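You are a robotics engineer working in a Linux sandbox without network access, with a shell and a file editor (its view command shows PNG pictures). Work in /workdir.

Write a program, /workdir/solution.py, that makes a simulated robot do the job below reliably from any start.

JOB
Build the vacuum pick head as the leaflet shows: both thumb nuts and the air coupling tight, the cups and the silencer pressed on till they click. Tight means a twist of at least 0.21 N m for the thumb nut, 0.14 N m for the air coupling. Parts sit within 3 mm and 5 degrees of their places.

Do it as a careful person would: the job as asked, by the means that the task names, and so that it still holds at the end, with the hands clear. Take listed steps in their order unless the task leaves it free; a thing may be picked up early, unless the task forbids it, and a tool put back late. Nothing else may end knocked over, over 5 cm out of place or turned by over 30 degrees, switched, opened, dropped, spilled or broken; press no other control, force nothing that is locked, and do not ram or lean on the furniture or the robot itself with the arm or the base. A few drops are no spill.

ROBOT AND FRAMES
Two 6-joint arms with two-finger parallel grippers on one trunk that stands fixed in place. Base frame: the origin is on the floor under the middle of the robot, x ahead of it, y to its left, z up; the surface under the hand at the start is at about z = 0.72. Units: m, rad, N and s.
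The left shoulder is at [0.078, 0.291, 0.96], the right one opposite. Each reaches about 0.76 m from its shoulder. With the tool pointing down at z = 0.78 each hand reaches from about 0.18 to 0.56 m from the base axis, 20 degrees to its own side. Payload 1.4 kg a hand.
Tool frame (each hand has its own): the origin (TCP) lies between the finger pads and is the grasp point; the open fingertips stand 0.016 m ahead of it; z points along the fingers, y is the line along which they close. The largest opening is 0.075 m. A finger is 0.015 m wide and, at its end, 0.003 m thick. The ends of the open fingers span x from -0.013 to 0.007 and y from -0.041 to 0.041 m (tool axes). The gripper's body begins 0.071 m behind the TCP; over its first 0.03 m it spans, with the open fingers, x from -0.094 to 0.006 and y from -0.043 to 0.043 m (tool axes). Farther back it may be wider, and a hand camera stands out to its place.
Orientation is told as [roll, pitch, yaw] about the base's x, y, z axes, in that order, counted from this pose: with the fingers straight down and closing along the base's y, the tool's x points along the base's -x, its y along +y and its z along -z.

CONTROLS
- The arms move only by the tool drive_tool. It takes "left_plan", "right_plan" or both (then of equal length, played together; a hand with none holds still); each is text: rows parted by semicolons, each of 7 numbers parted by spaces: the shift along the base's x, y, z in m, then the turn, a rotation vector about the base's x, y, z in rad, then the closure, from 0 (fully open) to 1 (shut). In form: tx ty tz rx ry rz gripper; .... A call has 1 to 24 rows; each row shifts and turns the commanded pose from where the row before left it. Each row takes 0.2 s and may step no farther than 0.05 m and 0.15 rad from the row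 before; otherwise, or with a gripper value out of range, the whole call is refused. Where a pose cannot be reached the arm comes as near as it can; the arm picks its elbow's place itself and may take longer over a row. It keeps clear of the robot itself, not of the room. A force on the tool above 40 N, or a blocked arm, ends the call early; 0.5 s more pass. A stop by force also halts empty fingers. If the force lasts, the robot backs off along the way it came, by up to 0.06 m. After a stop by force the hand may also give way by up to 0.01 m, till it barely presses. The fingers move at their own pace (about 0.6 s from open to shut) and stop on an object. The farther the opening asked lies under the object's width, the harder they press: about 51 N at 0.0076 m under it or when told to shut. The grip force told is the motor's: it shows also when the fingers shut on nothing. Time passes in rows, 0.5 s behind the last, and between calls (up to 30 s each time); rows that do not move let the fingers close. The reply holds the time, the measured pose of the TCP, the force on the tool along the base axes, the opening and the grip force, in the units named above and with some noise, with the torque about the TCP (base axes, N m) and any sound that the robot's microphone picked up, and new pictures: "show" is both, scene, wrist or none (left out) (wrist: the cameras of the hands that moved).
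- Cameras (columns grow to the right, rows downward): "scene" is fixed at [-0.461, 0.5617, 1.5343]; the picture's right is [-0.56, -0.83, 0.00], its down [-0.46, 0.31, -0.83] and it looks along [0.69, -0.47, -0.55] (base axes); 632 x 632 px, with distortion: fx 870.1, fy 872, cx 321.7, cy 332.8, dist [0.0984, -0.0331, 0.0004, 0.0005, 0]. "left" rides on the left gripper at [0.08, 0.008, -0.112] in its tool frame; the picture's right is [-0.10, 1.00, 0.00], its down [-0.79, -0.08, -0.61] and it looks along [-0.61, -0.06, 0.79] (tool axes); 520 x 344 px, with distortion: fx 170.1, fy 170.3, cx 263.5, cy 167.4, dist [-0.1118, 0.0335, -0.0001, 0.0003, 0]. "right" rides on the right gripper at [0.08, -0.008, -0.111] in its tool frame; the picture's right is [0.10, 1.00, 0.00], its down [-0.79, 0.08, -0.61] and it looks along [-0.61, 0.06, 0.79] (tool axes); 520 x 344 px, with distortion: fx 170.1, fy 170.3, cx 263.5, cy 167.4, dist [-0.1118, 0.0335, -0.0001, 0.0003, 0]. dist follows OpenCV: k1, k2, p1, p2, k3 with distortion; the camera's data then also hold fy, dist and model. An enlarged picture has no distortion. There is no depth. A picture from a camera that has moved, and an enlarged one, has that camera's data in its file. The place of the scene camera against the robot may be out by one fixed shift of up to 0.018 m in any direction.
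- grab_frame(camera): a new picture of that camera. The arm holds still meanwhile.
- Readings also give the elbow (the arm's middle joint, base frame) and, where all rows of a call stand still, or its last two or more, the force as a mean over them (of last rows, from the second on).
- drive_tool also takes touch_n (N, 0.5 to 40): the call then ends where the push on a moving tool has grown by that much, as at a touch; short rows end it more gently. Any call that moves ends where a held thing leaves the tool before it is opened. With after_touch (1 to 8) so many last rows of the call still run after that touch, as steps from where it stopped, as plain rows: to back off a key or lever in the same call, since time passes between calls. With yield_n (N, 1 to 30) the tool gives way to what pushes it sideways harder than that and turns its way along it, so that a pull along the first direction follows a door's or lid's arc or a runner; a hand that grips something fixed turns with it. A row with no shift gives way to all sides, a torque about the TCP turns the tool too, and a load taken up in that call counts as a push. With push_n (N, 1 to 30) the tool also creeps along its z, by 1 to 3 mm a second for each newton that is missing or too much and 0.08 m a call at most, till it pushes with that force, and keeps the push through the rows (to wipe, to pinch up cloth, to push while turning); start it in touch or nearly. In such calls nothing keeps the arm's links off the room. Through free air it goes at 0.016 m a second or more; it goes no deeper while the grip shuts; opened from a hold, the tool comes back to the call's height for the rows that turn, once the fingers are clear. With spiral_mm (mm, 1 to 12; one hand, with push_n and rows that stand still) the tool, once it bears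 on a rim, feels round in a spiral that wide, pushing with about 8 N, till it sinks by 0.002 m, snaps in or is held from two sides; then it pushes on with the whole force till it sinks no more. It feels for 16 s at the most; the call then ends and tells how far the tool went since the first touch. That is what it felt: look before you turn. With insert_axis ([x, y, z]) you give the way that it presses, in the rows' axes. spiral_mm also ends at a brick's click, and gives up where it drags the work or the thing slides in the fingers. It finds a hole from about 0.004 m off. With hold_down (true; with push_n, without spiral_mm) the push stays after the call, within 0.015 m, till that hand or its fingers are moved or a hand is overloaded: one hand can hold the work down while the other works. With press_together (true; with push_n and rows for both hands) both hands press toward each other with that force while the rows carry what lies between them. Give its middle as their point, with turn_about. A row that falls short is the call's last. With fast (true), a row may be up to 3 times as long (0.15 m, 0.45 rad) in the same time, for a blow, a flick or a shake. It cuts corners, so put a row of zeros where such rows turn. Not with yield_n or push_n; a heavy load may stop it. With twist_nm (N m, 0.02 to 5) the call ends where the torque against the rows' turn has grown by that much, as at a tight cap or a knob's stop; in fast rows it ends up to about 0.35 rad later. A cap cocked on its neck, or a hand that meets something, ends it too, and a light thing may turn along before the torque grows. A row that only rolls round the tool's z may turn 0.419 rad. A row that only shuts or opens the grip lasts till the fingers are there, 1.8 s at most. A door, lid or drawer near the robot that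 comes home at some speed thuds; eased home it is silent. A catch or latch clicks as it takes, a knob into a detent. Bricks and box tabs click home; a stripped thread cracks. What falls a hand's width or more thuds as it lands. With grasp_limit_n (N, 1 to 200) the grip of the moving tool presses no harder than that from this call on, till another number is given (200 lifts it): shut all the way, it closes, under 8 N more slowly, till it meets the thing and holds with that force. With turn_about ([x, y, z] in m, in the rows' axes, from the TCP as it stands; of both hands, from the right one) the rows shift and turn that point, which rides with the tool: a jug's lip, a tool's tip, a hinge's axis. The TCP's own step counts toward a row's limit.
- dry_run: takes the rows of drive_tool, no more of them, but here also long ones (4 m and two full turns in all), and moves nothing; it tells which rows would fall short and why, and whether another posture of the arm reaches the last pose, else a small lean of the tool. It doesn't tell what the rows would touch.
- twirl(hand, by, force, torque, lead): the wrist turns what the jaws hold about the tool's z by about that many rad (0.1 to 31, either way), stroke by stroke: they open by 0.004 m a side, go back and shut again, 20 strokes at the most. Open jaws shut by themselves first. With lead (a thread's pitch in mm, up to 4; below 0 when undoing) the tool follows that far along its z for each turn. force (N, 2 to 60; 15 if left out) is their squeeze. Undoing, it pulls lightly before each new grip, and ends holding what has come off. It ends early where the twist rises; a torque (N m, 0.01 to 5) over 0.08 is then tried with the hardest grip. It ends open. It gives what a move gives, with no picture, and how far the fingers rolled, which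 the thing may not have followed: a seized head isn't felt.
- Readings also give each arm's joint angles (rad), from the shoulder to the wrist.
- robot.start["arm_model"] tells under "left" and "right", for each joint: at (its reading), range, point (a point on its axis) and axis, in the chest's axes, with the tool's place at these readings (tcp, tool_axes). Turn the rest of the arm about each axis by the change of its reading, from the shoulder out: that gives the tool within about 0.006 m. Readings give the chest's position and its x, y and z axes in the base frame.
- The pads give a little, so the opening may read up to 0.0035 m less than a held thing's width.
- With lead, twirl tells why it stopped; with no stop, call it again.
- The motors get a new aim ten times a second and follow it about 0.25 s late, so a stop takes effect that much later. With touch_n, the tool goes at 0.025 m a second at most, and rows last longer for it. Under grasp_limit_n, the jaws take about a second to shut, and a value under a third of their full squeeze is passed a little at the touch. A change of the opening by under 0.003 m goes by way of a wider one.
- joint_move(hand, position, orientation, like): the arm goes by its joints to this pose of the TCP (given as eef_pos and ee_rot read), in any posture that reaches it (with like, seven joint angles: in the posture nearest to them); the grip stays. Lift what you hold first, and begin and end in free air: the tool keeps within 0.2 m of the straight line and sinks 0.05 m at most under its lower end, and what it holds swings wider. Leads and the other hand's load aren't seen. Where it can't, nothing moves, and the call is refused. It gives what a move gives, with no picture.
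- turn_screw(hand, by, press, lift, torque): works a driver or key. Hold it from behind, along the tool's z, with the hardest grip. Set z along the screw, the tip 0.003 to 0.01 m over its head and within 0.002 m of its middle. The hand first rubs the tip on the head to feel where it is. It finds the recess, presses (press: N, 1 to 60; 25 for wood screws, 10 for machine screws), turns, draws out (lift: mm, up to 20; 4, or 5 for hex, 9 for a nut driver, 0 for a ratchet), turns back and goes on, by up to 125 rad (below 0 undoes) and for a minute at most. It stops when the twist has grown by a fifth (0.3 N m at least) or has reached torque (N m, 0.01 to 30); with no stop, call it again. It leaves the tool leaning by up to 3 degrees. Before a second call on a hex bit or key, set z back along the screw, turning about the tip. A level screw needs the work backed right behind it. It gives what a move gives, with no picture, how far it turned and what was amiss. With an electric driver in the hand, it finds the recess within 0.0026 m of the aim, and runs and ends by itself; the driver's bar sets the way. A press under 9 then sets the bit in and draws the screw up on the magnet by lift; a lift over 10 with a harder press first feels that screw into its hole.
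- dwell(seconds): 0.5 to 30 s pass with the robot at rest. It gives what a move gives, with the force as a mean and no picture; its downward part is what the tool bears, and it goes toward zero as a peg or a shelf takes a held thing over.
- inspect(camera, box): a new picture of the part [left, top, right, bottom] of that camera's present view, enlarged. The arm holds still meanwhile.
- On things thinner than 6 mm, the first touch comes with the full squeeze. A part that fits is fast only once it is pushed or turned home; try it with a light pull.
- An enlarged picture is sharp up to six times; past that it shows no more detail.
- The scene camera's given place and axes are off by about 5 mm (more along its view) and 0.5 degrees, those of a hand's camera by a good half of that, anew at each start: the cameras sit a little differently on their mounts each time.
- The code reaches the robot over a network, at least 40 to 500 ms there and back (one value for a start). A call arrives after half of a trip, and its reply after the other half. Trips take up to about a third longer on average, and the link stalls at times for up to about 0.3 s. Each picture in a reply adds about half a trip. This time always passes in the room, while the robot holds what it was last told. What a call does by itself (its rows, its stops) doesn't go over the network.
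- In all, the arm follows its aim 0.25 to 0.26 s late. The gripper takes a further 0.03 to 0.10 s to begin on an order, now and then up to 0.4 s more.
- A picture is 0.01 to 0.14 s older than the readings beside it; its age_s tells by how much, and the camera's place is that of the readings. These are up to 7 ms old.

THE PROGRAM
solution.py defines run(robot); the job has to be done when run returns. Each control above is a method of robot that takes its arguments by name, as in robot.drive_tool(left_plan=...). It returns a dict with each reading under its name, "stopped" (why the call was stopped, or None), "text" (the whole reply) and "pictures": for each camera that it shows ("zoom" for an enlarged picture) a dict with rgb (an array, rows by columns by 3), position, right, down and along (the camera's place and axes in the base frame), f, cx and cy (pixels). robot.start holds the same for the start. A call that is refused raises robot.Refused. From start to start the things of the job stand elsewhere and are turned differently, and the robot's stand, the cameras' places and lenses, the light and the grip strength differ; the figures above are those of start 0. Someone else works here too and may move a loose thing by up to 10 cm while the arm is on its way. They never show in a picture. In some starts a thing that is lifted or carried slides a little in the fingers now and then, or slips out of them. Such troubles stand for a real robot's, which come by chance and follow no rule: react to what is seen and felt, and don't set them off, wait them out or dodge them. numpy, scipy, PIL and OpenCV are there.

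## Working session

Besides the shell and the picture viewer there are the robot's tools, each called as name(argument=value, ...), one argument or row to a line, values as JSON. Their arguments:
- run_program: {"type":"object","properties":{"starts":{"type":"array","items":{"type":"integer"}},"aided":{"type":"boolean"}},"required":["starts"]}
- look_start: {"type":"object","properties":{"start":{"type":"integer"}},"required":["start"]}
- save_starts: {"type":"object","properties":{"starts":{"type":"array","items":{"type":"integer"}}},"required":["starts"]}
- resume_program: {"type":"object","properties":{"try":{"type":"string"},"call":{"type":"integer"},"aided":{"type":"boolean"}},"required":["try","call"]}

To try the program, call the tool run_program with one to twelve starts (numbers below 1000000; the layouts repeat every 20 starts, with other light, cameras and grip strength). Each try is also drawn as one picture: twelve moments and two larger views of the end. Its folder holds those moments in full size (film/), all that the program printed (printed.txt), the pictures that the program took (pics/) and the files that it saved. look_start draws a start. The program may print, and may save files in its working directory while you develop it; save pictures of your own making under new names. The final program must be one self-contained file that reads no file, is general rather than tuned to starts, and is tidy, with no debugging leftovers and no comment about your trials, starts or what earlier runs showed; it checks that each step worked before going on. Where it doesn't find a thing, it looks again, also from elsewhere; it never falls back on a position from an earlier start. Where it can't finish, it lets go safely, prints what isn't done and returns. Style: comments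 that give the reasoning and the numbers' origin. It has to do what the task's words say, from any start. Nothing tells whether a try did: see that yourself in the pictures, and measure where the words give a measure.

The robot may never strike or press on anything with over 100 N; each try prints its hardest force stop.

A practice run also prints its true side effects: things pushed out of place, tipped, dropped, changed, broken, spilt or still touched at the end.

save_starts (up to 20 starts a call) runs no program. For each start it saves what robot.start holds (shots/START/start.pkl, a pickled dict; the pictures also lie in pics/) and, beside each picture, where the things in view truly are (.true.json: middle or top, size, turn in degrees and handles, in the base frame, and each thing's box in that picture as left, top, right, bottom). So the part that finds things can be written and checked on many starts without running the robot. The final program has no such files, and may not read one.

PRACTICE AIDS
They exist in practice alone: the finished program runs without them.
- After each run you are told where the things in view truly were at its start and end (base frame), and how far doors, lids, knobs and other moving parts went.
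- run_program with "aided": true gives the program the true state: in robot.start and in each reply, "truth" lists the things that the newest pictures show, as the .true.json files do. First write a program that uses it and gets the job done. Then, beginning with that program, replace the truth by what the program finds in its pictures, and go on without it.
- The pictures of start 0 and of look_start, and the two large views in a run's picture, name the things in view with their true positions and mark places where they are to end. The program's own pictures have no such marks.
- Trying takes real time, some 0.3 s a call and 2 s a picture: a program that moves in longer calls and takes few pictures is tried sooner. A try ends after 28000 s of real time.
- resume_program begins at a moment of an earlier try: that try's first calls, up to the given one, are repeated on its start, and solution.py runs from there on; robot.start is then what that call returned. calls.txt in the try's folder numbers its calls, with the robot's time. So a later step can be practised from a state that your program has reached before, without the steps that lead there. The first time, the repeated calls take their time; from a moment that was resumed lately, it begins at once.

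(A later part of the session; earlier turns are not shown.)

run_program(
  starts=[4],
)

```text
start 4: the program ran to its end; ended at 4 s after 13 calls; force stops 0; side effects: none; picture: runs/002_start4/film.png
truly, at the start (base frame, m): vacuum manifold middle [0.474, -0.081, 0.749], turned -68.0 degrees; brass stem middle [0.412, 0.28, 0.759], turned -122.0 degrees; brass stem middle [0.385, 0.238, 0.759], turned -122.0 degrees; brass stem middle [0.454, 0.254, 0.759], turned -122.0 degrees; brass stem middle [0.428, 0.211, 0.759], turned -122.0 degrees; brass stem middle [0.497, 0.227, 0.759], turned -122.0 degrees; brass stem middle [0.47, 0.185, 0.759], turned -122.0 degrees; keeper plate middle [0.334, -0.059, 0.74], turned -93.0 degrees; suction cup middle [0.324, -0.287, 0.744], turned -98.0 degrees; suction cup middle [0.317, -0.336, 0.744], turned -98.0 degrees; suction cup middle [0.373, -0.294, 0.744], turned -98.0 degrees; suction cup middle [0.367, -0.343, 0.744], turned -98.0 degrees; suction cup middle [0.423, -0.3, 0.744], turned -98.0 degrees; suction cup middle [0.416, -0.35, 0.744], turned -98.0 degrees; thumb nut middle [0.472, -0.307, 0.739], turned -98.0 degrees; thumb nut middle [0.466, -0.357, 0.739], turned -98.0 degrees
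truly, at the end (base frame, m): vacuum manifold middle [0.474, -0.081, 0.749], turned -68.0 degrees; brass stem middle [0.412, 0.28, 0.759], turned -122.0 degrees; brass stem middle [0.385, 0.238, 0.759], turned -122.0 degrees; brass stem middle [0.454, 0.254, 0.759], turned -122.0 degrees; brass stem middle [0.428, 0.211, 0.759], turned -122.0 degrees; brass stem middle [0.497, 0.227, 0.759], turned -122.0 degrees; brass stem middle [0.47, 0.185, 0.759], turned -122.0 degrees; keeper plate middle [0.334, -0.059, 0.74], turned -93.0 degrees; suction cup middle [0.324, -0.287, 0.744], turned -98.0 degrees; suction cup middle [0.317, -0.336, 0.744], turned -98.0 degrees; suction cup middle [0.373, -0.294, 0.744], turned -98.0 degrees; suction cup middle [0.367, -0.343, 0.744], turned -98.0 degrees; suction cup middle [0.423, -0.3, 0.744], turned -98.0 degrees; suction cup middle [0.416, -0.35, 0.744], turned -98.0 degrees; thumb nut middle [0.472, -0.307, 0.739], turned -98.0 degrees; thumb nut middle [0.466, -0.357, 0.739], turned -98.0 degrees
['Refused', 'start']
1.93 times; it has an f, cx and cy of its own {'position': array([0.0282, 0.1394, 2.0122]), 'right': array([-0.5414, -0.8408,  0.    ]), 'down': array([-0.7831,  0.5042, -0.3641]), 'along': array([ 0.3061, -0.1971, -0.9314]), 'f': 1682.4, 'cx': 577.2, 'cy': 598.2, 'age_s': 0.101, 'rgb': (632, 632, 3)}
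5.80 times; it has an f, cx and cy of its own {'position': array([0.0282, 0.1394, 2.0122]), 'right': array([-0.5414, -0.8408,  0.    ]), 'down': array([-0.7831,  0.5042, -0.3641]), 'along': array([ 0.3061, -0.1971, -0.9314]), 'f': 5047.1, 'cx': 1703.2, 'cy': 1220.5, 'age_s': 0.117, 'rgb': (632, 632, 3)}
3.75 times; it has an f, cx and cy of its own {'position': array([0.1827, 0.0797, 1.0967]), 'right': array([ 0.0994,  0.995 , -0.013 ]), 'down': array([ 0.7884, -0.0708,  0.6112]), 'along': array([ 0.6072, -0.071 , -0.7914]), 'f': 637.9, 'cx': 332.1, 'cy': 260.5, 'age_s': 0.021, 'rgb': (347, 520, 3)}
0.92 times; it has an f, cx and cy of its own {'position': array([0.1827, 0.0797, 1.0967]), 'right': array([ 0.0994,  0.995 , -0.013 ]), 'down': array([ 0.7884, -0.0708,  0.6112]), 'along': array([ 0.6072, -0.071 , -0.7914]), 'f': 156.8, 'cx': 262.7, 'cy': 168.1, 'age_s': 0.051, 'rgb': (347, 520, 3)}
2.31 times; it has an f, cx and cy of its own {'position': array([0.1827, 0.0797, 1.0967]), 'right': array([ 0.0994,  0.995 , -0.013 ]), 'down': array([ 0.7884, -0.0708,  0.6112]), 'along': array([ 0.6072, -0.071 , -0.7914]), 'f': 393.6, 'cx': 269.3, 'cy': 267.8, 'age_s': 0.047, 'rgb': (347, 520, 3)}
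```

```bash
cd /workdir; ls runs/002_start4 runs/002_start4/*/; cat runs/002_start4/calls.txt | head; python3 -c "
from PIL import Image
import numpy as np
ims=[np.array(Image.open(f'runs/002_start4/z{i}.png')) for i in range(10)]
Image.fromarray(np.vstack([np.hstack(ims[1:4]),np.hstack(ims[4:7]),np.hstack(ims[7:10])])).save('view/leaf.png')
"
```

```text
runs/002_start4:
calls.txt
film
film.png
pics
printed.txt
solution.py
z0.png
z1.png
z2.png
z3.png
z4.png
z5.png
z6.png
z7.png
z8.png
z9.png

runs/002_start4/film/:
00_0s.png
01_0s.png
02_0s.png
03_0s.png
04_0s.png
05_0s.png
06_4s.png
07_4s.png
08_4s.png
09_4s.png
10_4s.png
11_4s.png

runs/002_start4/pics/:
000_left.json
000_left.png
000_right.json
000_right.png
000_scene.json
000_scene.png
001_zoom.json
001_zoom.png
002_zoom.json
002_zoom.png
003_zoom.json
003_zoom.png
004_zoom.json
004_zoom.png
005_zoom.json
005_zoom.png
006_zoom.json
006_zoom.png
007_zoom.json
007_zoom.png
008_zoom.json
008_zoom.png
009_zoom.json
009_zoom.png
010_zoom.json
010_zoom.png
011_zoom.json
011_zoom.png
012_zoom.json
012_zoom.png
013_zoom.json
013_zoom.png
1 0.1 s inspect
2 0.4 s inspect
3 0.7 s inspect
4 1.2 s inspect
5 1.5 s inspect
6 1.8 s inspect
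7 2.2 s inspect
8 2.5 s inspect
9 2.8 s inspect
10 3.1 s inspect
```

View /workdir/view/leaf.png

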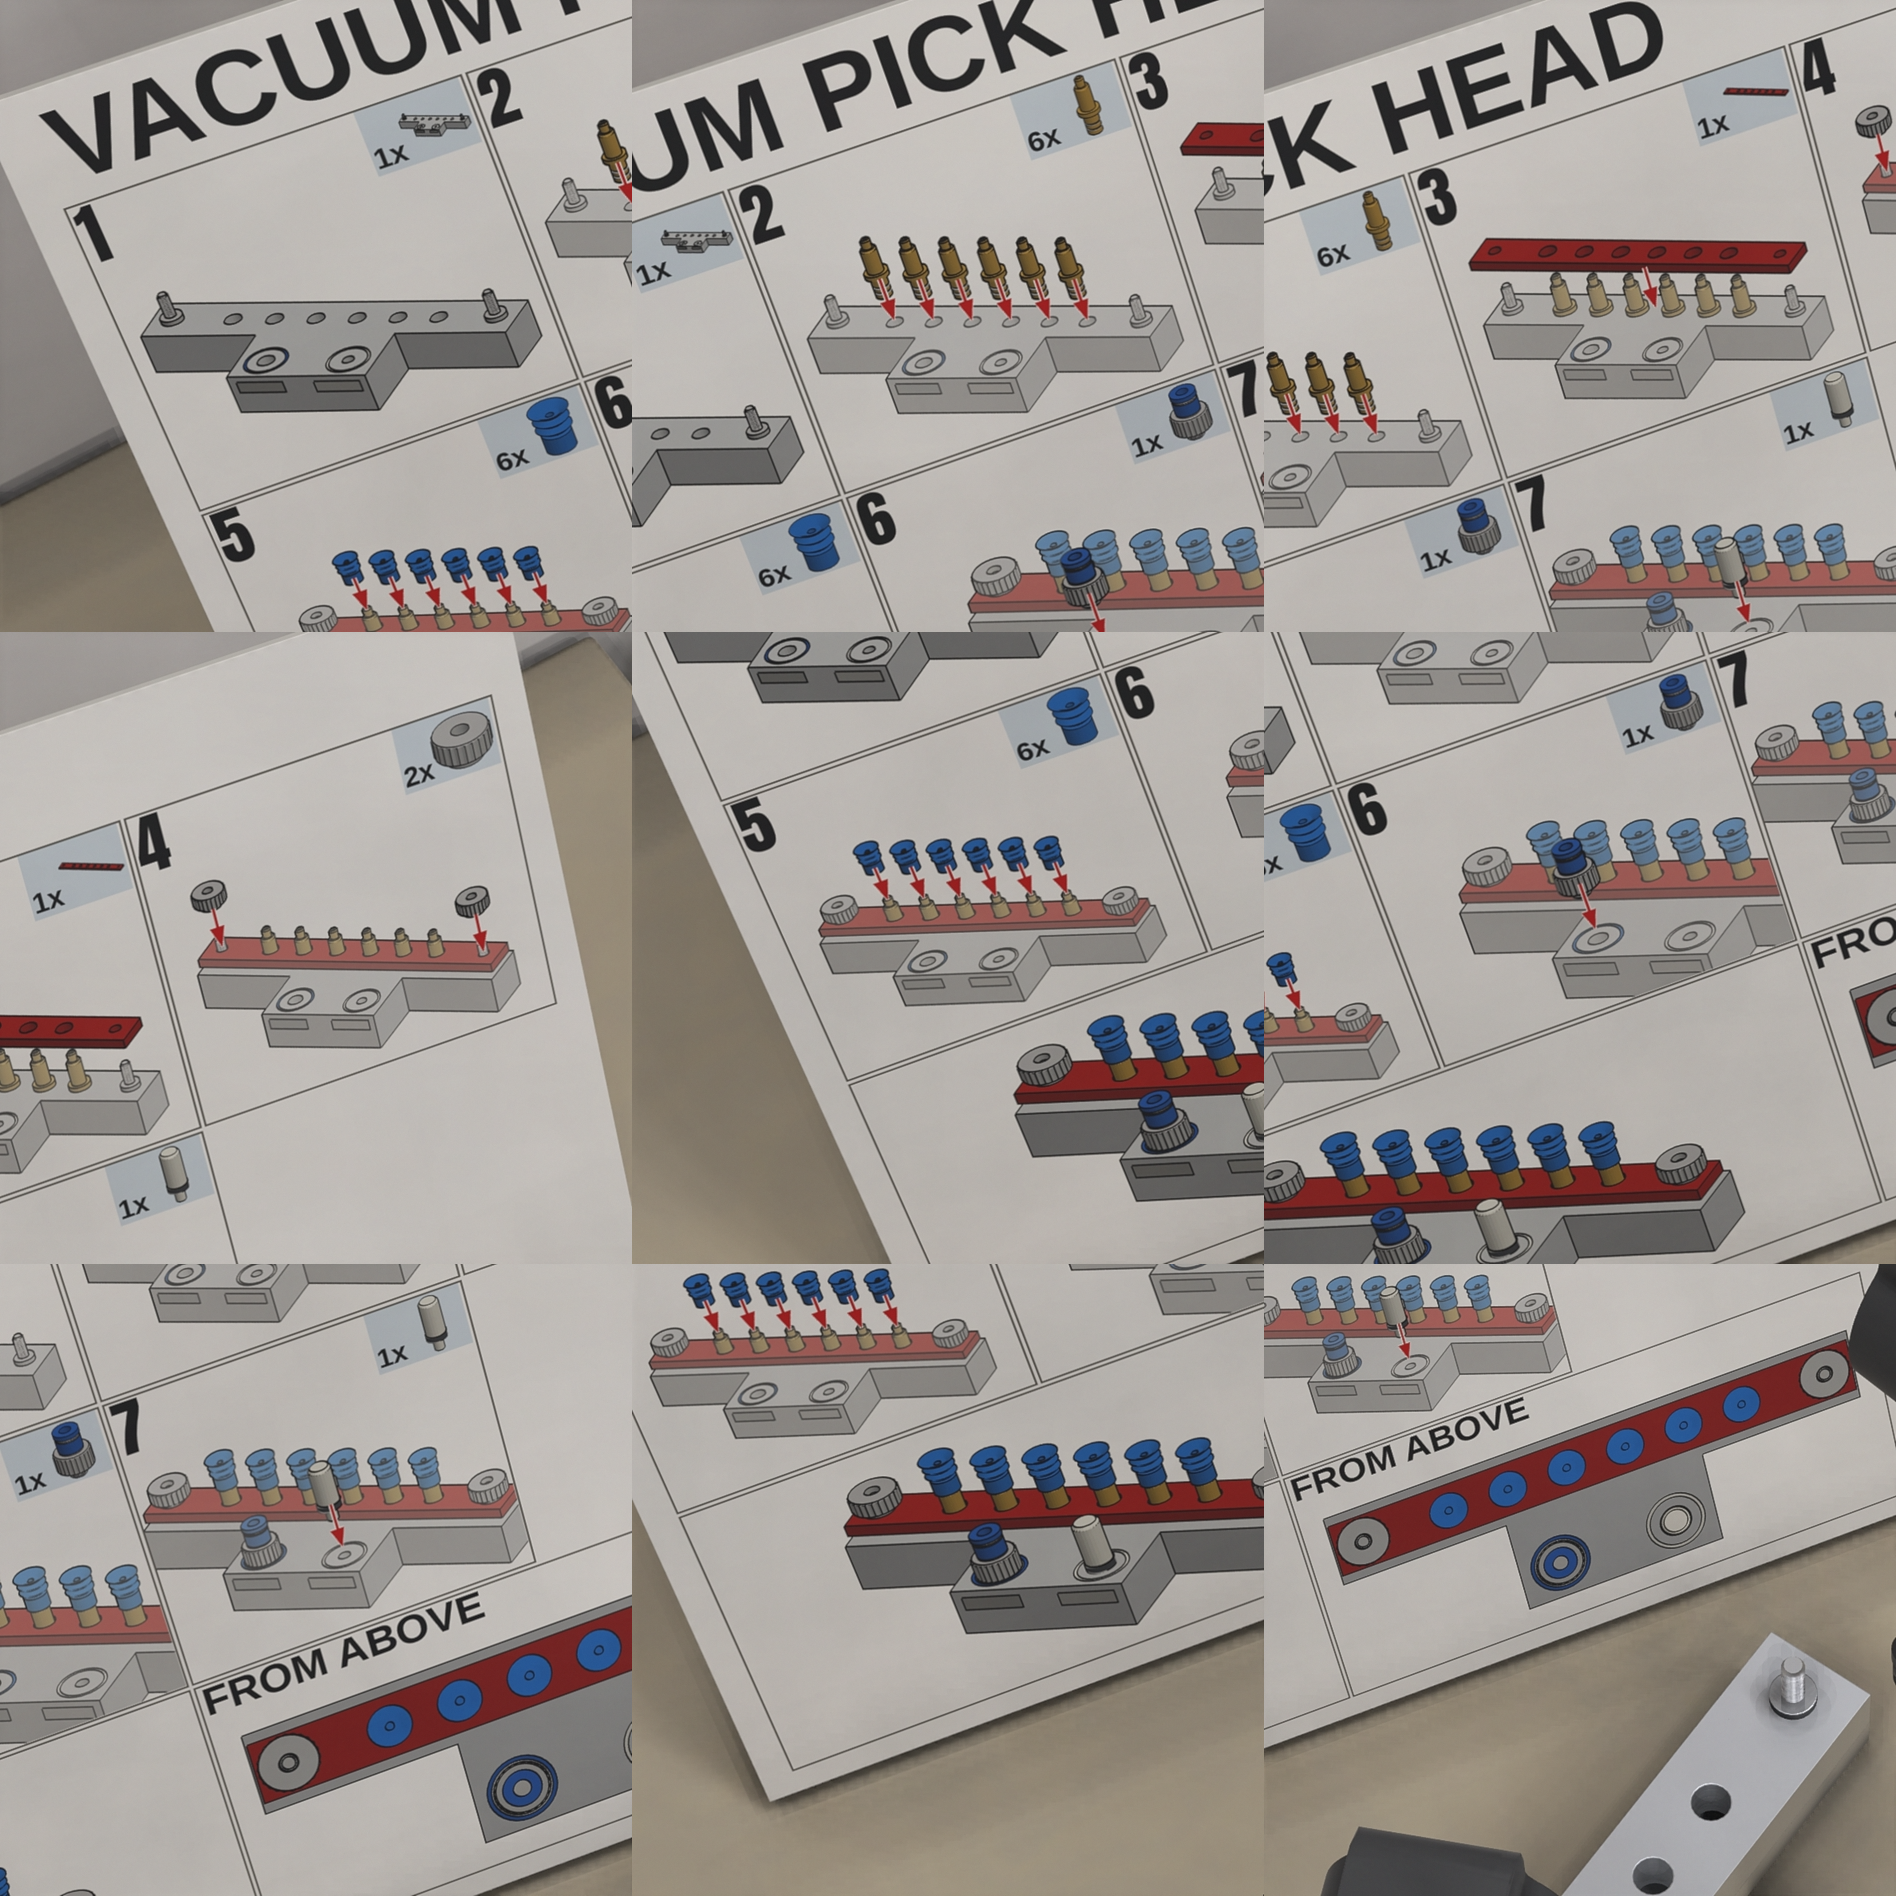

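```bash
cd /workdir; cat > solution.py <<'E'
import numpy as np, pickle
from PIL import Image
def run(robot):
    p=robot.start['pictures']['scene']['position']
    if abs(p[0]-0.2196)<.01: # 6
        boxes=[(130,440,235,545),(195,495,300,600),(180,280,285,385),(245,150,350,255)]
    elif abs(p[0]-0.2446)<.01: # 9
        boxes=[(295,420,400,525),(400,420,505,525),(330,285,435,390),(385,335,490,440),(240,330,345,435)]
    elif abs(p[0]-0.0019)<.01: # 3
        boxes=[(205,395,310,500),(295,420,400,525),(230,350,335,455),(300,300,405,405)]
    else:
        boxes=[(215,475,320,580),(290,485,395,590),(245,330,350,435),(260,410,365,515),(340,420,445,525),(235,190,340,295)]
    P=[]
    for i,b in enumerate(boxes):
        r=robot.inspect(camera='scene',box=list(b))
        P.append(r['pictures']['zoom'])
    pickle.dump(P,open('z.pkl','wb'))
E
```

```text
(no output)
```

run_program(
  starts=[6,9,3,7],
)

```text
start 6: the program ran to its end; ended at 0 s after 4 calls; force stops 0; side effects: none; picture: runs/003_start6/film.png
truly, at the start (base frame, m): vacuum manifold middle [0.516, -0.057, 0.749], turned 85.0 degrees; brass stem middle [0.366, 0.24, 0.759], turned -108.0 degrees; brass stem middle [0.351, 0.192, 0.759], turned -108.0 degrees; brass stem middle [0.414, 0.224, 0.759], turned -108.0 degrees; brass stem middle [0.449, 0.189, 0.74], turned -75.0 degrees; brass stem middle [0.461, 0.209, 0.759], turned -108.0 degrees; brass stem middle [0.446, 0.161, 0.759], turned -108.0 degrees; keeper plate middle [0.416, -0.042, 0.74], turned -89.0 degrees; suction cup middle [0.43, -0.273, 0.744], turned -92.0 degrees; suction cup middle [0.429, -0.323, 0.744], turned -92.0 degrees; suction cup middle [0.48, -0.274, 0.744], turned -92.0 degrees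; suction cup middle [0.479, -0.324, 0.744], turned -92.0 degrees; suction cup middle [0.53, -0.276, 0.744], turned -92.0 degrees; suction cup middle [0.529, -0.326, 0.744], turned -92.0 degrees; thumb nut middle [0.58, -0.277, 0.739], turned -92.0 degrees; thumb nut middle [0.579, -0.327, 0.739], turned -92.0 degrees
truly, at the end (base frame, m): vacuum manifold middle [0.516, -0.057, 0.749], turned 85.0 degrees; brass stem middle [0.366, 0.24, 0.759], turned -108.0 degrees; brass stem middle [0.351, 0.192, 0.759], turned -108.0 degrees; brass stem middle [0.414, 0.224, 0.759], turned -108.0 degrees; brass stem middle [0.449, 0.189, 0.74], turned -75.0 degrees; brass stem middle [0.461, 0.209, 0.759], turned -108.0 degrees; brass stem middle [0.446, 0.161, 0.759], turned -108.0 degrees; keeper plate middle [0.416, -0.042, 0.74], turned -89.0 degrees; suction cup middle [0.43, -0.273, 0.744], turned -92.0 degrees; suction cup middle [0.429, -0.323, 0.744], turned -92.0 degrees; suction cup middle [0.48, -0.274, 0.744], turned -92.0 degrees; suction cup middle [0.479, -0.324, 0.744], turned -92.0 degrees; suction cup middle [0.53, -0.276, 0.744], turned -92.0 degrees; suction cup middle [0.529, -0.326, 0.744], turned -92.0 degrees; thumb nut middle [0.58, -0.277, 0.739], turned -92.0 degrees; thumb nut middle [0.579, -0.327, 0.739], turned -92.0 degrees

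start 9: the program ran to its end; ended at 1 s after 5 calls; force stops 0; side effects: none; picture: runs/003_start9/film.png
truly, at the start (base frame, m): vacuum manifold middle [0.526, -0.011, 0.749], turned -71.0 degrees; brass stem middle [0.533, 0.27, 0.759], turned -88.0 degrees; brass stem middle [0.535, 0.221, 0.759], turned -88.0 degrees; brass stem middle [0.583, 0.273, 0.759], turned -88.0 degrees; brass stem middle [0.585, 0.223, 0.759], turned -88.0 degrees; brass stem middle [0.633, 0.275, 0.759], turned -88.0 degrees; brass stem middle [0.635, 0.225, 0.759], turned -88.0 degrees; keeper plate middle [0.376, 0.063, 0.74], turned -78.0 degrees; suction cup middle [0.373, -0.295, 0.744], turned -83.0 degrees; suction cup middle [0.379, -0.345, 0.744], turned -83.0 degrees; suction cup middle [0.423, -0.289, 0.744], turned -83.0 degrees; suction cup middle [0.429, -0.339, 0.744], turned -83.0 degrees; suction cup middle [0.473, -0.283, 0.744], turned -83.0 degrees; suction cup middle [0.479, -0.333, 0.744], turned -83.0 degrees; thumb nut middle [0.522, -0.277, 0.739], turned -83.0 degrees; thumb nut middle [0.528, -0.327, 0.739], turned -83.0 degrees
truly, at the end (base frame, m): vacuum manifold middle [0.526, -0.011, 0.749], turned -71.0 degrees; brass stem middle [0.533, 0.27, 0.759], turned -88.0 degrees; brass stem middle [0.535, 0.221, 0.759], turned -88.0 degrees; brass stem middle [0.583, 0.273, 0.759], turned -88.0 degrees; brass stem middle [0.585, 0.223, 0.759], turned -88.0 degrees; brass stem middle [0.633, 0.275, 0.759], turned -88.0 degrees; brass stem middle [0.635, 0.225, 0.759], turned -88.0 degrees; keeper plate middle [0.376, 0.063, 0.74], turned -78.0 degrees; suction cup middle [0.373, -0.295, 0.744], turned -83.0 degrees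; suction cup middle [0.379, -0.345, 0.744], turned -83.0 degrees; suction cup middle [0.423, -0.289, 0.744], turned -83.0 degrees; suction cup middle [0.429, -0.339, 0.744], turned -83.0 degrees; suction cup middle [0.473, -0.283, 0.744], turned -83.0 degrees; suction cup middle [0.479, -0.333, 0.744], turned -83.0 degrees; thumb nut middle [0.522, -0.277, 0.739], turned -83.0 degrees; thumb nut middle [0.528, -0.327, 0.739], turned -83.0 degrees

start 3: the program ran to its end; ended at 2 s after 4 calls; force stops 0; side effects: none; picture: runs/003_start3/film.png
truly, at the start (base frame, m): vacuum manifold middle [0.453, 0.027, 0.749], turned -101.0 degrees; brass stem middle [0.301, 0.317, 0.759], turned -96.0 degrees; brass stem middle [0.296, 0.267, 0.759], turned -96.0 degrees; brass stem middle [0.351, 0.311, 0.759], turned -96.0 degrees; brass stem middle [0.345, 0.262, 0.759], turned -96.0 degrees; brass stem middle [0.4, 0.306, 0.759], turned -96.0 degrees; brass stem middle [0.401, 0.273, 0.759], turned 173.0 degrees; keeper plate middle [0.331, 0.065, 0.74], turned -93.0 degrees; suction cup middle [0.403, -0.219, 0.744], turned -85.0 degrees; suction cup middle [0.407, -0.268, 0.744], turned -85.0 degrees; suction cup middle [0.453, -0.214, 0.744], turned -85.0 degrees; suction cup middle [0.457, -0.264, 0.744], turned -85.0 degrees; suction cup middle [0.502, -0.209, 0.744], turned -85.0 degrees; suction cup middle [0.507, -0.259, 0.744], turned -85.0 degrees; thumb nut middle [0.552, -0.205, 0.739], turned -85.0 degrees; thumb nut middle [0.557, -0.254, 0.739], turned -85.0 degrees
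truly, at the end (base frame, m): vacuum manifold middle [0.453, 0.027, 0.749], turned -101.0 degrees; brass stem middle [0.301, 0.317, 0.759], turned -96.0 degrees; brass stem middle [0.296, 0.267, 0.759], turned -96.0 degrees; brass stem middle [0.351, 0.311, 0.759], turned -96.0 degrees; brass stem middle [0.345, 0.262, 0.759], turned -96.0 degrees; brass stem middle [0.4, 0.306, 0.759], turned -96.0 degrees; brass stem middle [0.401, 0.273, 0.759], turned 173.0 degrees; keeper plate middle [0.331, 0.065, 0.74], turned -93.0 degrees; suction cup middle [0.403, -0.219, 0.744], turned -85.0 degrees; suction cup middle [0.407, -0.268, 0.744], turned -85.0 degrees; suction cup middle [0.453, -0.214, 0.744], turned -85.0 degrees; suction cup middle [0.457, -0.264, 0.744], turned -85.0 degrees; suction cup middle [0.502, -0.209, 0.744], turned -85.0 degrees; suction cup middle [0.507, -0.259, 0.744], turned -85.0 degrees; thumb nut middle [0.552, -0.205, 0.739], turned -85.0 degrees; thumb nut middle [0.557, -0.254, 0.739], turned -85.0 degrees

start 7: the program ran to its end; ended at 1 s after 6 calls; force stops 0; side effects: none; picture: runs/003_start7/film.png
truly, at the start (base frame, m): vacuum manifold middle [0.529, 0.012, 0.749], turned 83.0 degrees; brass stem middle [0.381, 0.261, 0.759], turned -88.0 degrees; brass stem middle [0.383, 0.211, 0.759], turned -88.0 degrees; brass stem middle [0.431, 0.263, 0.759], turned -88.0 degrees; brass stem middle [0.433, 0.213, 0.759], turned -88.0 degrees; brass stem middle [0.481, 0.265, 0.759], turned -88.0 degrees; brass stem middle [0.483, 0.215, 0.759], turned -88.0 degrees; keeper plate middle [0.419, 0.02, 0.74], turned -93.0 degrees; suction cup middle [0.486, -0.227, 0.744], turned -104.0 degrees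; suction cup middle [0.474, -0.276, 0.744], turned -104.0 degrees; suction cup middle [0.534, -0.239, 0.744], turned -104.0 degrees; suction cup middle [0.522, -0.288, 0.744], turned -104.0 degrees; suction cup middle [0.583, -0.252, 0.744], turned -104.0 degrees; suction cup middle [0.57, -0.3, 0.744], turned -104.0 degrees; thumb nut middle [0.631, -0.264, 0.739], turned -104.0 degrees; thumb nut middle [0.619, -0.312, 0.739], turned -104.0 degrees
truly, at the end (base frame, m): vacuum manifold middle [0.529, 0.012, 0.749], turned 83.0 degrees; brass stem middle [0.381, 0.261, 0.759], turned -88.0 degrees; brass stem middle [0.383, 0.211, 0.759], turned -88.0 degrees; brass stem middle [0.431, 0.263, 0.759], turned -88.0 degrees; brass stem middle [0.433, 0.213, 0.759], turned -88.0 degrees; brass stem middle [0.481, 0.265, 0.759], turned -88.0 degrees; brass stem middle [0.483, 0.215, 0.759], turned -88.0 degrees; keeper plate middle [0.419, 0.02, 0.74], turned -93.0 degrees; suction cup middle [0.486, -0.227, 0.744], turned -104.0 degrees; suction cup middle [0.474, -0.276, 0.744], turned -104.0 degrees; suction cup middle [0.534, -0.239, 0.744], turned -104.0 degrees; suction cup middle [0.522, -0.288, 0.744], turned -104.0 degrees; suction cup middle [0.583, -0.252, 0.744], turned -104.0 degrees; suction cup middle [0.57, -0.3, 0.744], turned -104.0 degrees; thumb nut middle [0.631, -0.264, 0.739], turned -104.0 degrees; thumb nut middle [0.619, -0.312, 0.739], turned -104.0 degrees
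```

```bash
cd /workdir; python3 -c "
from PIL import Image
import numpy as np, pickle
L=lambda s:[p['rgb'] for p in pickle.load(open(f'runs/003_start{s}/z.pkl','rb'))]
a=L(6);b=L(9);c=L(3);d=L(7)
Image.fromarray(np.vstack([np.hstack([a[0],b[0],b[1]]),np.hstack([b[2],b[3],b[4]]),np.hstack([c[0],c[1],d[0]])])).save('view/parts.png')
"
```

```text
(no output)
```

View /workdir/view/parts.png

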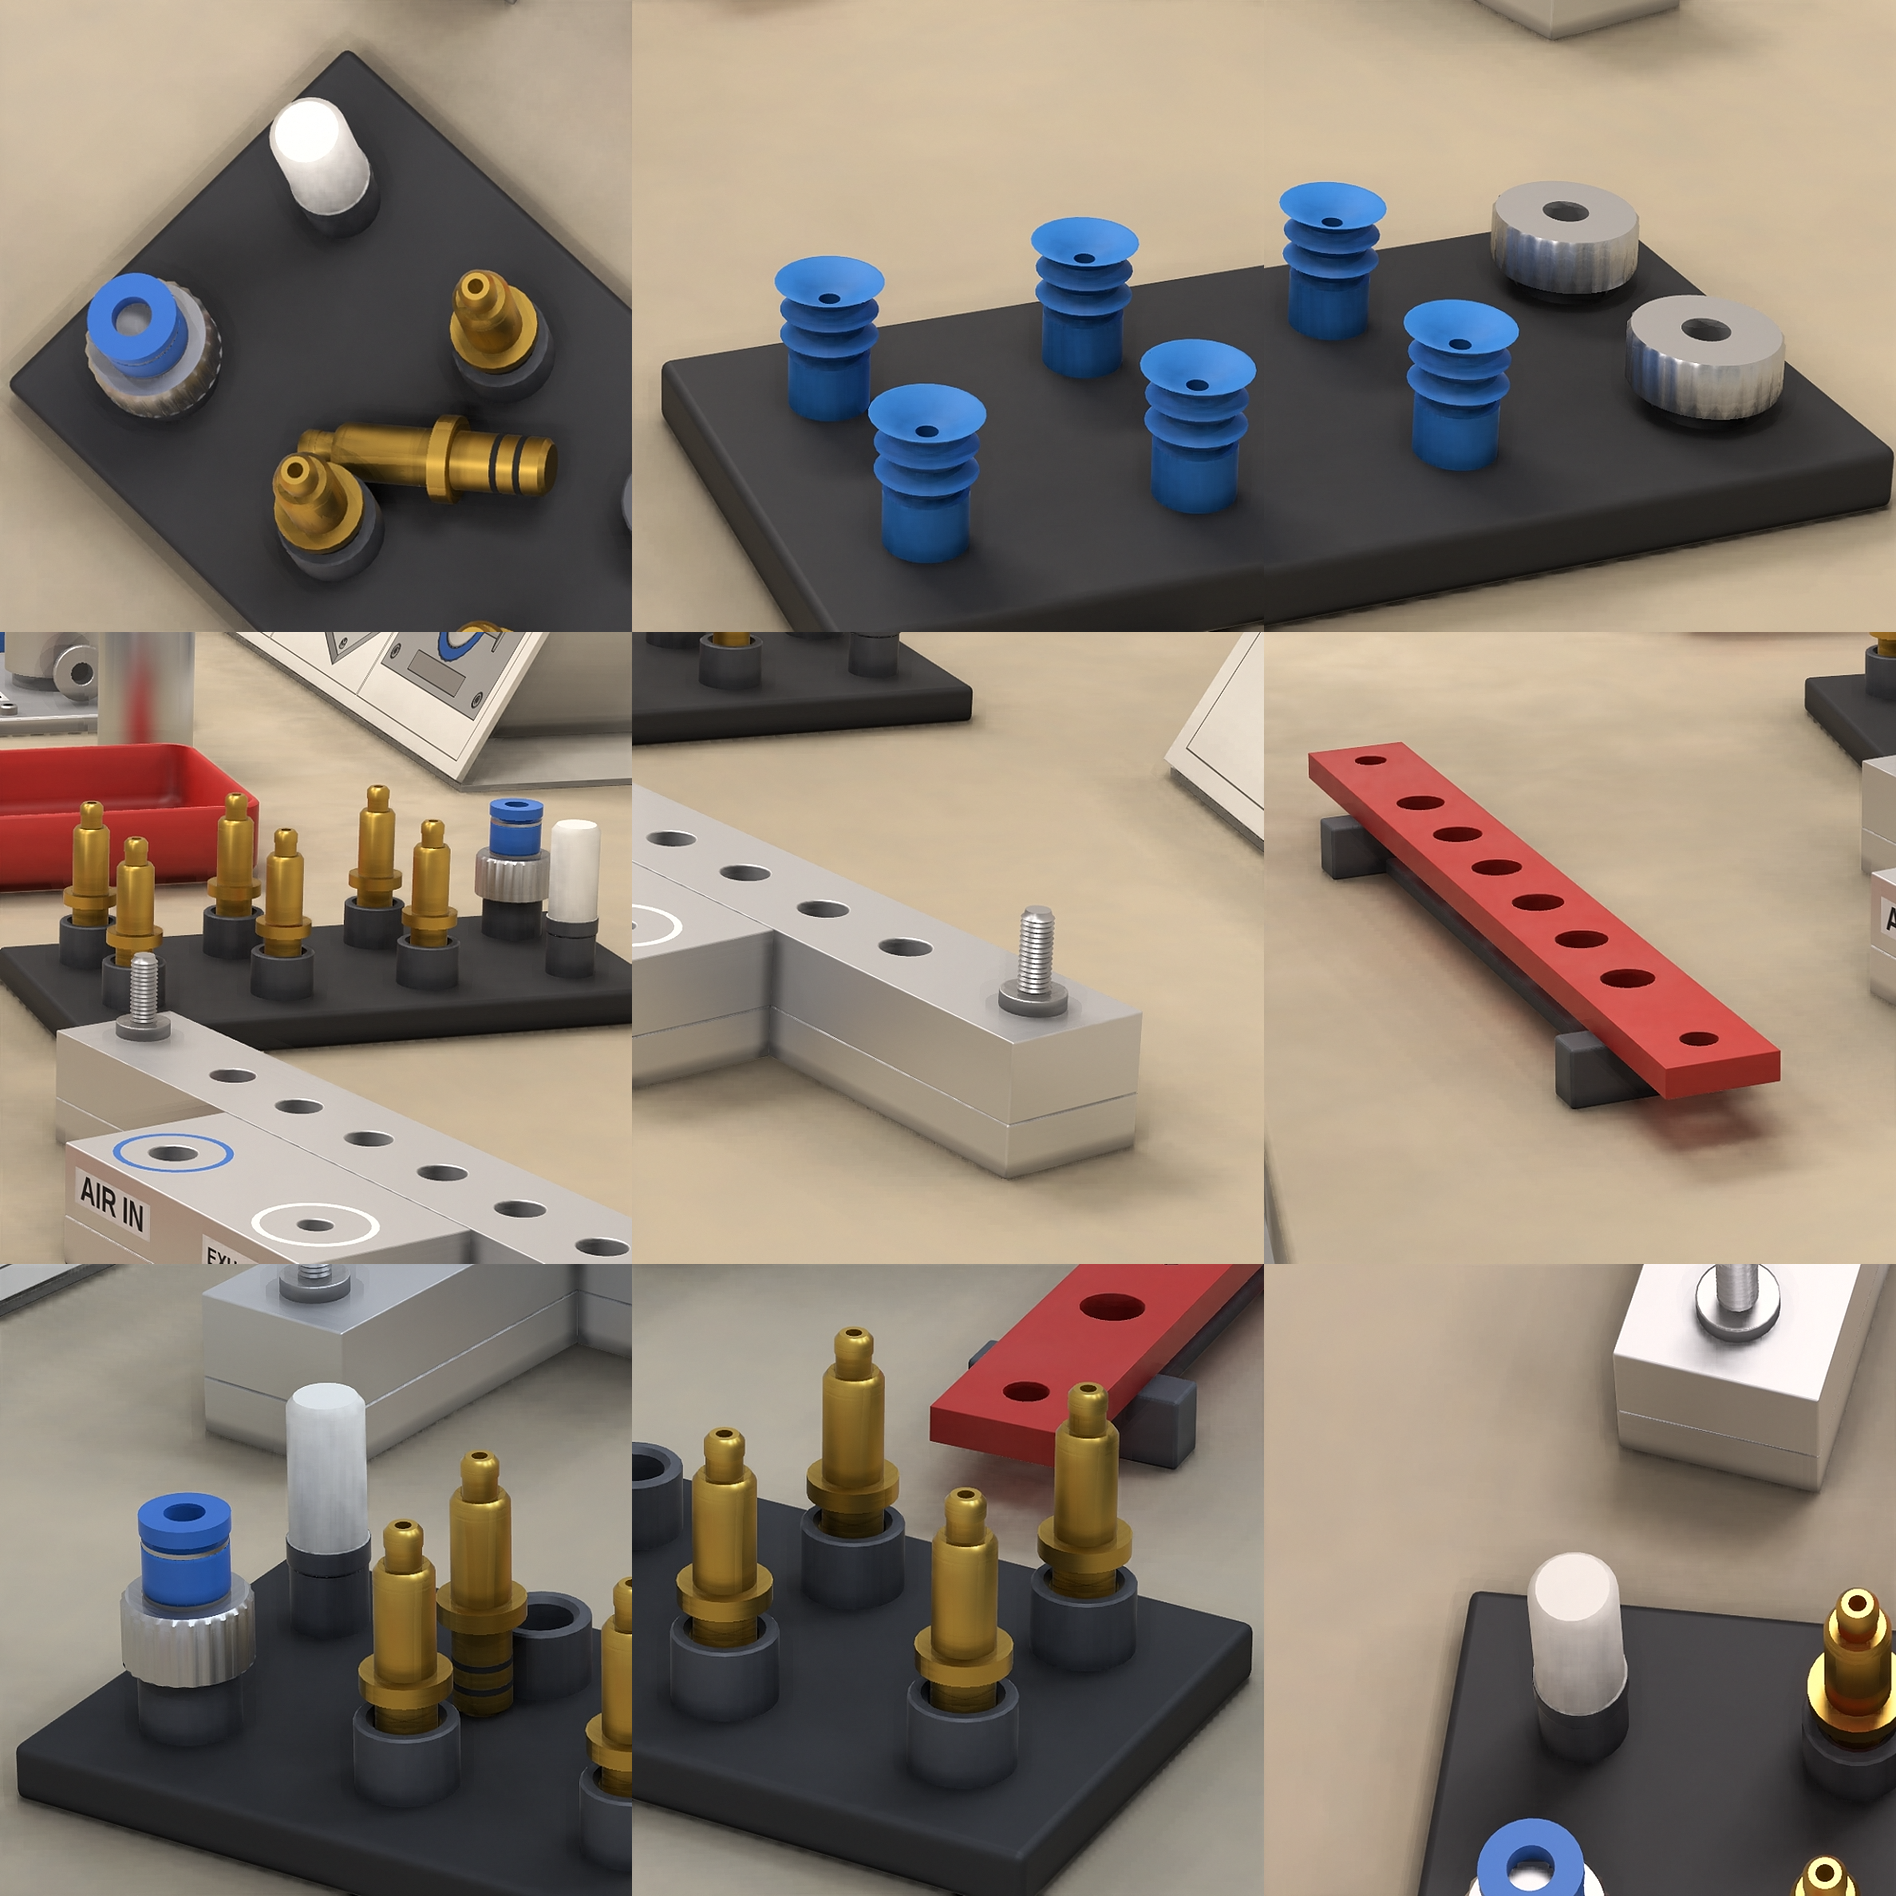

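```bash
cd /workdir; mkdir -p dev; cat > dev/truth.py <<'E'
import json, numpy as np
def layout(i):
    T={}
    for c in ['scene','left','right']:
        for t in json.load(open(f'/workdir/shots/{i%20}/pics/000_{c}.true.json'))['things']:
            T[(t['name'],tuple(t['centre']))]=t
    out={}
    for (n,_),t in T.items(): out.setdefault(n,[]).append(t)
    return out
E
cd dev; python3 -c "
from truth import *
import pickle
L=np.array([.06,.3]);R=np.array([.06,-.3])
for i in range(20):
    t=layout(i); m=t['vacuum manifold'][0]; a=np.radians(m['yaw']); u=np.array([np.cos(a),np.sin(a)]); v=np.array([-u[1],u[0]])
    c=np.array(m['centre'][:2])+v*0.028
    if u[1]<0: s=-1
    else: s=1
    P=[c+u*s*k for k in (.125,.075,-.075,-.125)]
    port=c-v*.045-u*.025
    d=lambda p,o:np.linalg.norm(p-o)
    k=t['keeper plate'][0]['centre']
    print(i,'L',np.round([d(p,L) for p in P],2),'R',np.round([d(p,R) for p in P],2),'port %.2f %.2f'%(d(port,L),d(port,R)),'stem %.2f cup %.2f nut %.2f'%(max(d(np.array(x['centre'][:2]),L) for x in t['brass stem']),max(d(np.array(x['centre'][:2]),R) for x in t['suction cup']),max(d(np.array(x['centre'][:2]),R) for x in t['thumb nut'])),'kp %.2f %.2f'%(d(k[:2],L),d(k[:2],R)), 'gap %.2f'%(c[0]-k[0]))
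for i in (0,1,2):
    d=pickle.load(open(f'../shots/{i}/start.pkl','rb'))['arm_model']['left']
    P=np.array(d['point']); print(np.linalg.norm(np.diff(P,axis=0),axis=1).round(4), d['at'])
"
```

```text
0 L [0.44 0.46 0.55 0.58] R [0.57 0.53 0.44 0.42] port 0.45 0.46 stem 0.37 cup 0.42 nut 0.47 kp 0.42 0.34 gap 0.15
1 L [0.56 0.59 0.69 0.73] R [0.63 0.61 0.57 0.57] port 0.59 0.55 stem 0.43 cup 0.49 nut 0.53 kp 0.52 0.41 gap 0.18
2 L [0.46 0.46 0.51 0.54] R [0.61 0.56 0.44 0.4 ] port 0.43 0.50 stem 0.37 cup 0.28 nut 0.32 kp 0.30 0.40 gap 0.21
3 L [0.47 0.48 0.54 0.56] R [0.63 0.59 0.48 0.44] port 0.45 0.52 stem 0.34 cup 0.45 nut 0.50 kp 0.36 0.45 gap 0.15
4 L [0.47 0.51 0.64 0.69] R [0.52 0.51 0.49 0.5 ] port 0.53 0.45 stem 0.44 cup 0.36 nut 0.41 kp 0.45 0.36 gap 0.17
5 L [0.47 0.48 0.55 0.59] R [0.57 0.53 0.42 0.39] port 0.46 0.46 stem 0.46 cup 0.32 nut 0.37 kp 0.34 0.39 gap 0.19
6 L [0.5  0.52 0.6  0.64] R [0.57 0.54 0.45 0.43] port 0.61 0.52 stem 0.41 cup 0.47 nut 0.52 kp 0.49 0.44 gap 0.07
7 L [0.48 0.5  0.56 0.59] R [0.63 0.6  0.49 0.47] port 0.58 0.56 stem 0.43 cup 0.53 nut 0.57 kp 0.46 0.48 gap 0.08
8 L [0.49 0.5  0.56 0.59] R [0.63 0.59 0.49 0.46] port 0.47 0.52 stem 0.42 cup 0.46 nut 0.51 kp 0.38 0.42 gap 0.17
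9 L [0.49 0.52 0.64 0.68] R [0.61 0.6  0.56 0.56] port 0.53 0.54 stem 0.58 cup 0.42 nut 0.47 kp 0.40 0.48 gap 0.18
10 L [0.54 0.54 0.59 0.61] R [0.71 0.68 0.57 0.55] port 0.51 0.61 stem 0.43 cup 0.54 nut 0.58 kp 0.44 0.41 gap 0.20
11 L [0.48 0.51 0.63 0.67] R [0.63 0.61 0.58 0.58] port 0.62 0.63 stem 0.48 cup 0.57 nut 0.62 kp 0.46 0.49 gap 0.13
12 L [0.59 0.59 0.63 0.65] R [0.73 0.69 0.59 0.56] port 0.56 0.63 stem 0.44 cup 0.43 nut 0.47 kp 0.47 0.47 gap 0.19
13 L [0.42 0.44 0.52 0.55] R [0.61 0.57 0.46 0.43] port 0.53 0.53 stem 0.41 cup 0.43 nut 0.47 kp 0.38 0.38 gap 0.16
14 L [0.46 0.5  0.61 0.65] R [0.54 0.51 0.46 0.45] port 0.60 0.51 stem 0.50 cup 0.49 nut 0.53 kp 0.42 0.44 gap 0.10
15 L [0.52 0.54 0.63 0.66] R [0.59 0.56 0.48 0.46] port 0.53 0.49 stem 0.47 cup 0.43 nut 0.48 kp 0.46 0.40 gap 0.15
16 L [0.44 0.47 0.58 0.62] R [0.59 0.57 0.51 0.5 ] port 0.47 0.50 stem 0.42 cup 0.42 nut 0.47 kp 0.40 0.34 gap 0.22
17 L [0.46 0.49 0.59 0.63] R [0.57 0.54 0.47 0.45] port 0.59 0.53 stem 0.39 cup 0.45 nut 0.50 kp 0.50 0.39 gap 0.10
18 L [0.48 0.48 0.51 0.52] R [0.69 0.65 0.52 0.48] port 0.44 0.58 stem 0.36 cup 0.37 nut 0.42 kp 0.32 0.47 gap 0.19
19 L [0.51 0.52 0.58 0.61] R [0.69 0.66 0.57 0.54] port 0.49 0.59 stem 0.49 cup 0.36 nut 0.41 kp 0.36 0.51 gap 0.19
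[0.0455 0.     0.264  0.2522 0.0839 0.0529] [0.48555, 0.18919, 0.0, 1.48039, 1.47149, 1.56434, 0.48625]
[0.0455 0.     0.264  0.2523 0.0839 0.0529] [0.63652, 0.44262, 0.0, 1.39103, 1.30324, 1.56347, 0.63268]
[0.0455 0.     0.264  0.2523 0.0839 0.053 ] [0.51417, 0.2323, 0.0, 1.45159, 1.45281, 1.57568, 0.5126]
```

```bash
cd /workdir; cat > dev/base.py <<'E'
import numpy as np, pickle, cv2
from scipy.spatial.transform import Rotation as Rot
DOWN=np.diag([-1.,1.,-1.])
def rpy2R(rpy): return Rot.from_euler('xyz',rpy).as_matrix()@DOWN
def R2rpy(R): return Rot.from_matrix(R@DOWN).as_euler('xyz')
def rv(R): return Rot.from_matrix(R).as_rotvec()
def Rv(v): return Rot.from_rotvec(v).as_matrix()
def ori(yaw,lean=0.):
    return Rv([0,0,yaw])@Rv([0,-lean,0])@DOWN
J=[0,1,3,4,5,6]
class Kin:
    def __init__(s,start,hand):
        m=start['arm_model'][hand]; o=np.array(start['chest position'])
        s.at=np.array(m['at'])[J]; s.pt=np.array(m['point'])[J]+o; s.ax=np.array(m['axis'])[J]
        s.ax/=np.linalg.norm(s.ax,axis=1)[:,None]
        s.rng=np.array(m['range'])[J]; s.p0=np.array(m['tcp'])+o; s.R0=Rot.from_matrix(np.array(m['tool_axes']).T).as_matrix()
    def fk(s,q,jac=False):
        R=np.eye(3);t=np.zeros(3);A=[];P=[]
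        for i in range(6):
            A.append(R@s.ax[i]);P.append(R@s.pt[i]+t)
            Ri=Rv(s.ax[i]*(q[i]-s.at[i]))
            t=t+R@(s.pt[i]-Ri@s.pt[i]);R=R@Ri
        p=R@s.p0+t;R=R@s.R0
        if not jac: return p,R
        A=np.array(A);P=np.array(P)
        return p,R,np.vstack([np.cross(A,p-P).T,A.T])
    def ik(s,p,R,q0):
        q=np.array(q0,float)
        for it in range(60):
            pp,RR,Jc=s.fk(q,True)
            e=np.r_[p-pp,rv(R@RR.T)]
            if np.abs(e).max()<1e-7: break
            d=Jc.T@np.linalg.solve(Jc@Jc.T+1e-6*np.eye(6),e)
            q+=d*min(1,.3/np.abs(d).max())
        return q,np.abs(e).max()
class Rec:
    def __init__(s,robot):
        s.r=robot;s.log=[('start',{},robot.start)];s.last=robot.start
        s.cmd={h:[np.array(robot.start[h+'_eef_pos']),rpy2R(robot.start[h+'_ee_rot'])] for h in('left','right')}
        s.g={'left':0.,'right':0.}
    def call(s,name,tag='',**k):
        r=getattr(s.r,name)(**k)
        r['tag']=tag; r['cmd']={h:[a.copy() for a in c] for h,c in s.cmd.items()}
        s.log.append((name,k,r))
        if 'left_eef_pos' in r or 'right_eef_pos' in r: s.last={**s.last,**r}
        return r
    def go(s,h,p,R=None,g=None,step=.04,rstep=.13,still=0,tag='',**k):
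        p0,R0=s.cmd[h]; p=np.array(p,float)
        if R is None:R=R0
        if g is not None:s.g[h]=g
        w=rv(R@R0.T);n=max(1,int(np.ceil(max(np.linalg.norm(p-p0)/step,np.linalg.norm(w)/rstep))))
        row=' '.join('%.6f'%x for x in np.r_[(p-p0)/n,w/n,s.g[h]])
        rows=[row]*n+['0 0 0 0 0 0 %.4f'%s.g[h]]*still
        s.cmd[h]=[p,R]
        while rows:
            r=s.call('drive_tool',tag,**{h+'_plan':';'.join(rows[:24])},**k);rows=rows[24:]
        return r
    def save(s): pickle.dump(s.log,open('log.pkl','wb'))
E
cat > dev/e1.py <<'E'
def run(robot):
    import time
    s=Rec(robot);h='left'
    try:
        t=time.time()
        yaw=-0.55
        p=np.array([.44,.06,.83]);R=ori(yaw,0)
        r=s.go(h,p,R,show='both');print(r['text']);print(r.keys())
        s.call('inspect',camera=h,box=[176,100,350,215])
        r=s.call('dwell',seconds=2);print(r['text'])
        for ax in range(3):
            for sg in (1,-1,-1,1):
                for i in range(6):
                    p=p+np.eye(3)[ax]*sg*.002
                    s.go(h,p,tag='step')
        print('t',time.time()-t)
        r=s.call('dry_run',left_plan='0.1 -0.05 -0.05 0 0 0 0; 0.1 0 0 0 0 0 0');print(r['text'])
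        for (pp,yw,ln) in [((.44,.06,.80),-.55,0),((.44,.06,.80),-.55,.3),((.44,.06,.80),0,0.),((.44,.06,.80),-1.1,0.),((.45,-.03,.80),-.7,.3),((.45,-.06,.80),-.75,.6),((.44,.06,.86),-.55,0)]:
            s.go(h,s.cmd[h][0]+[0,0,.02])
            s.go(h,pp,ori(yw,ln),show='both',tag='pose')
            s.call('inspect','zoom',camera=h,box=[176,100,350,215])
        print('t',time.time()-t)
    finally: s.save()
E
cat dev/base.py dev/e1.py > solution.py
```

```text
(no output)
```

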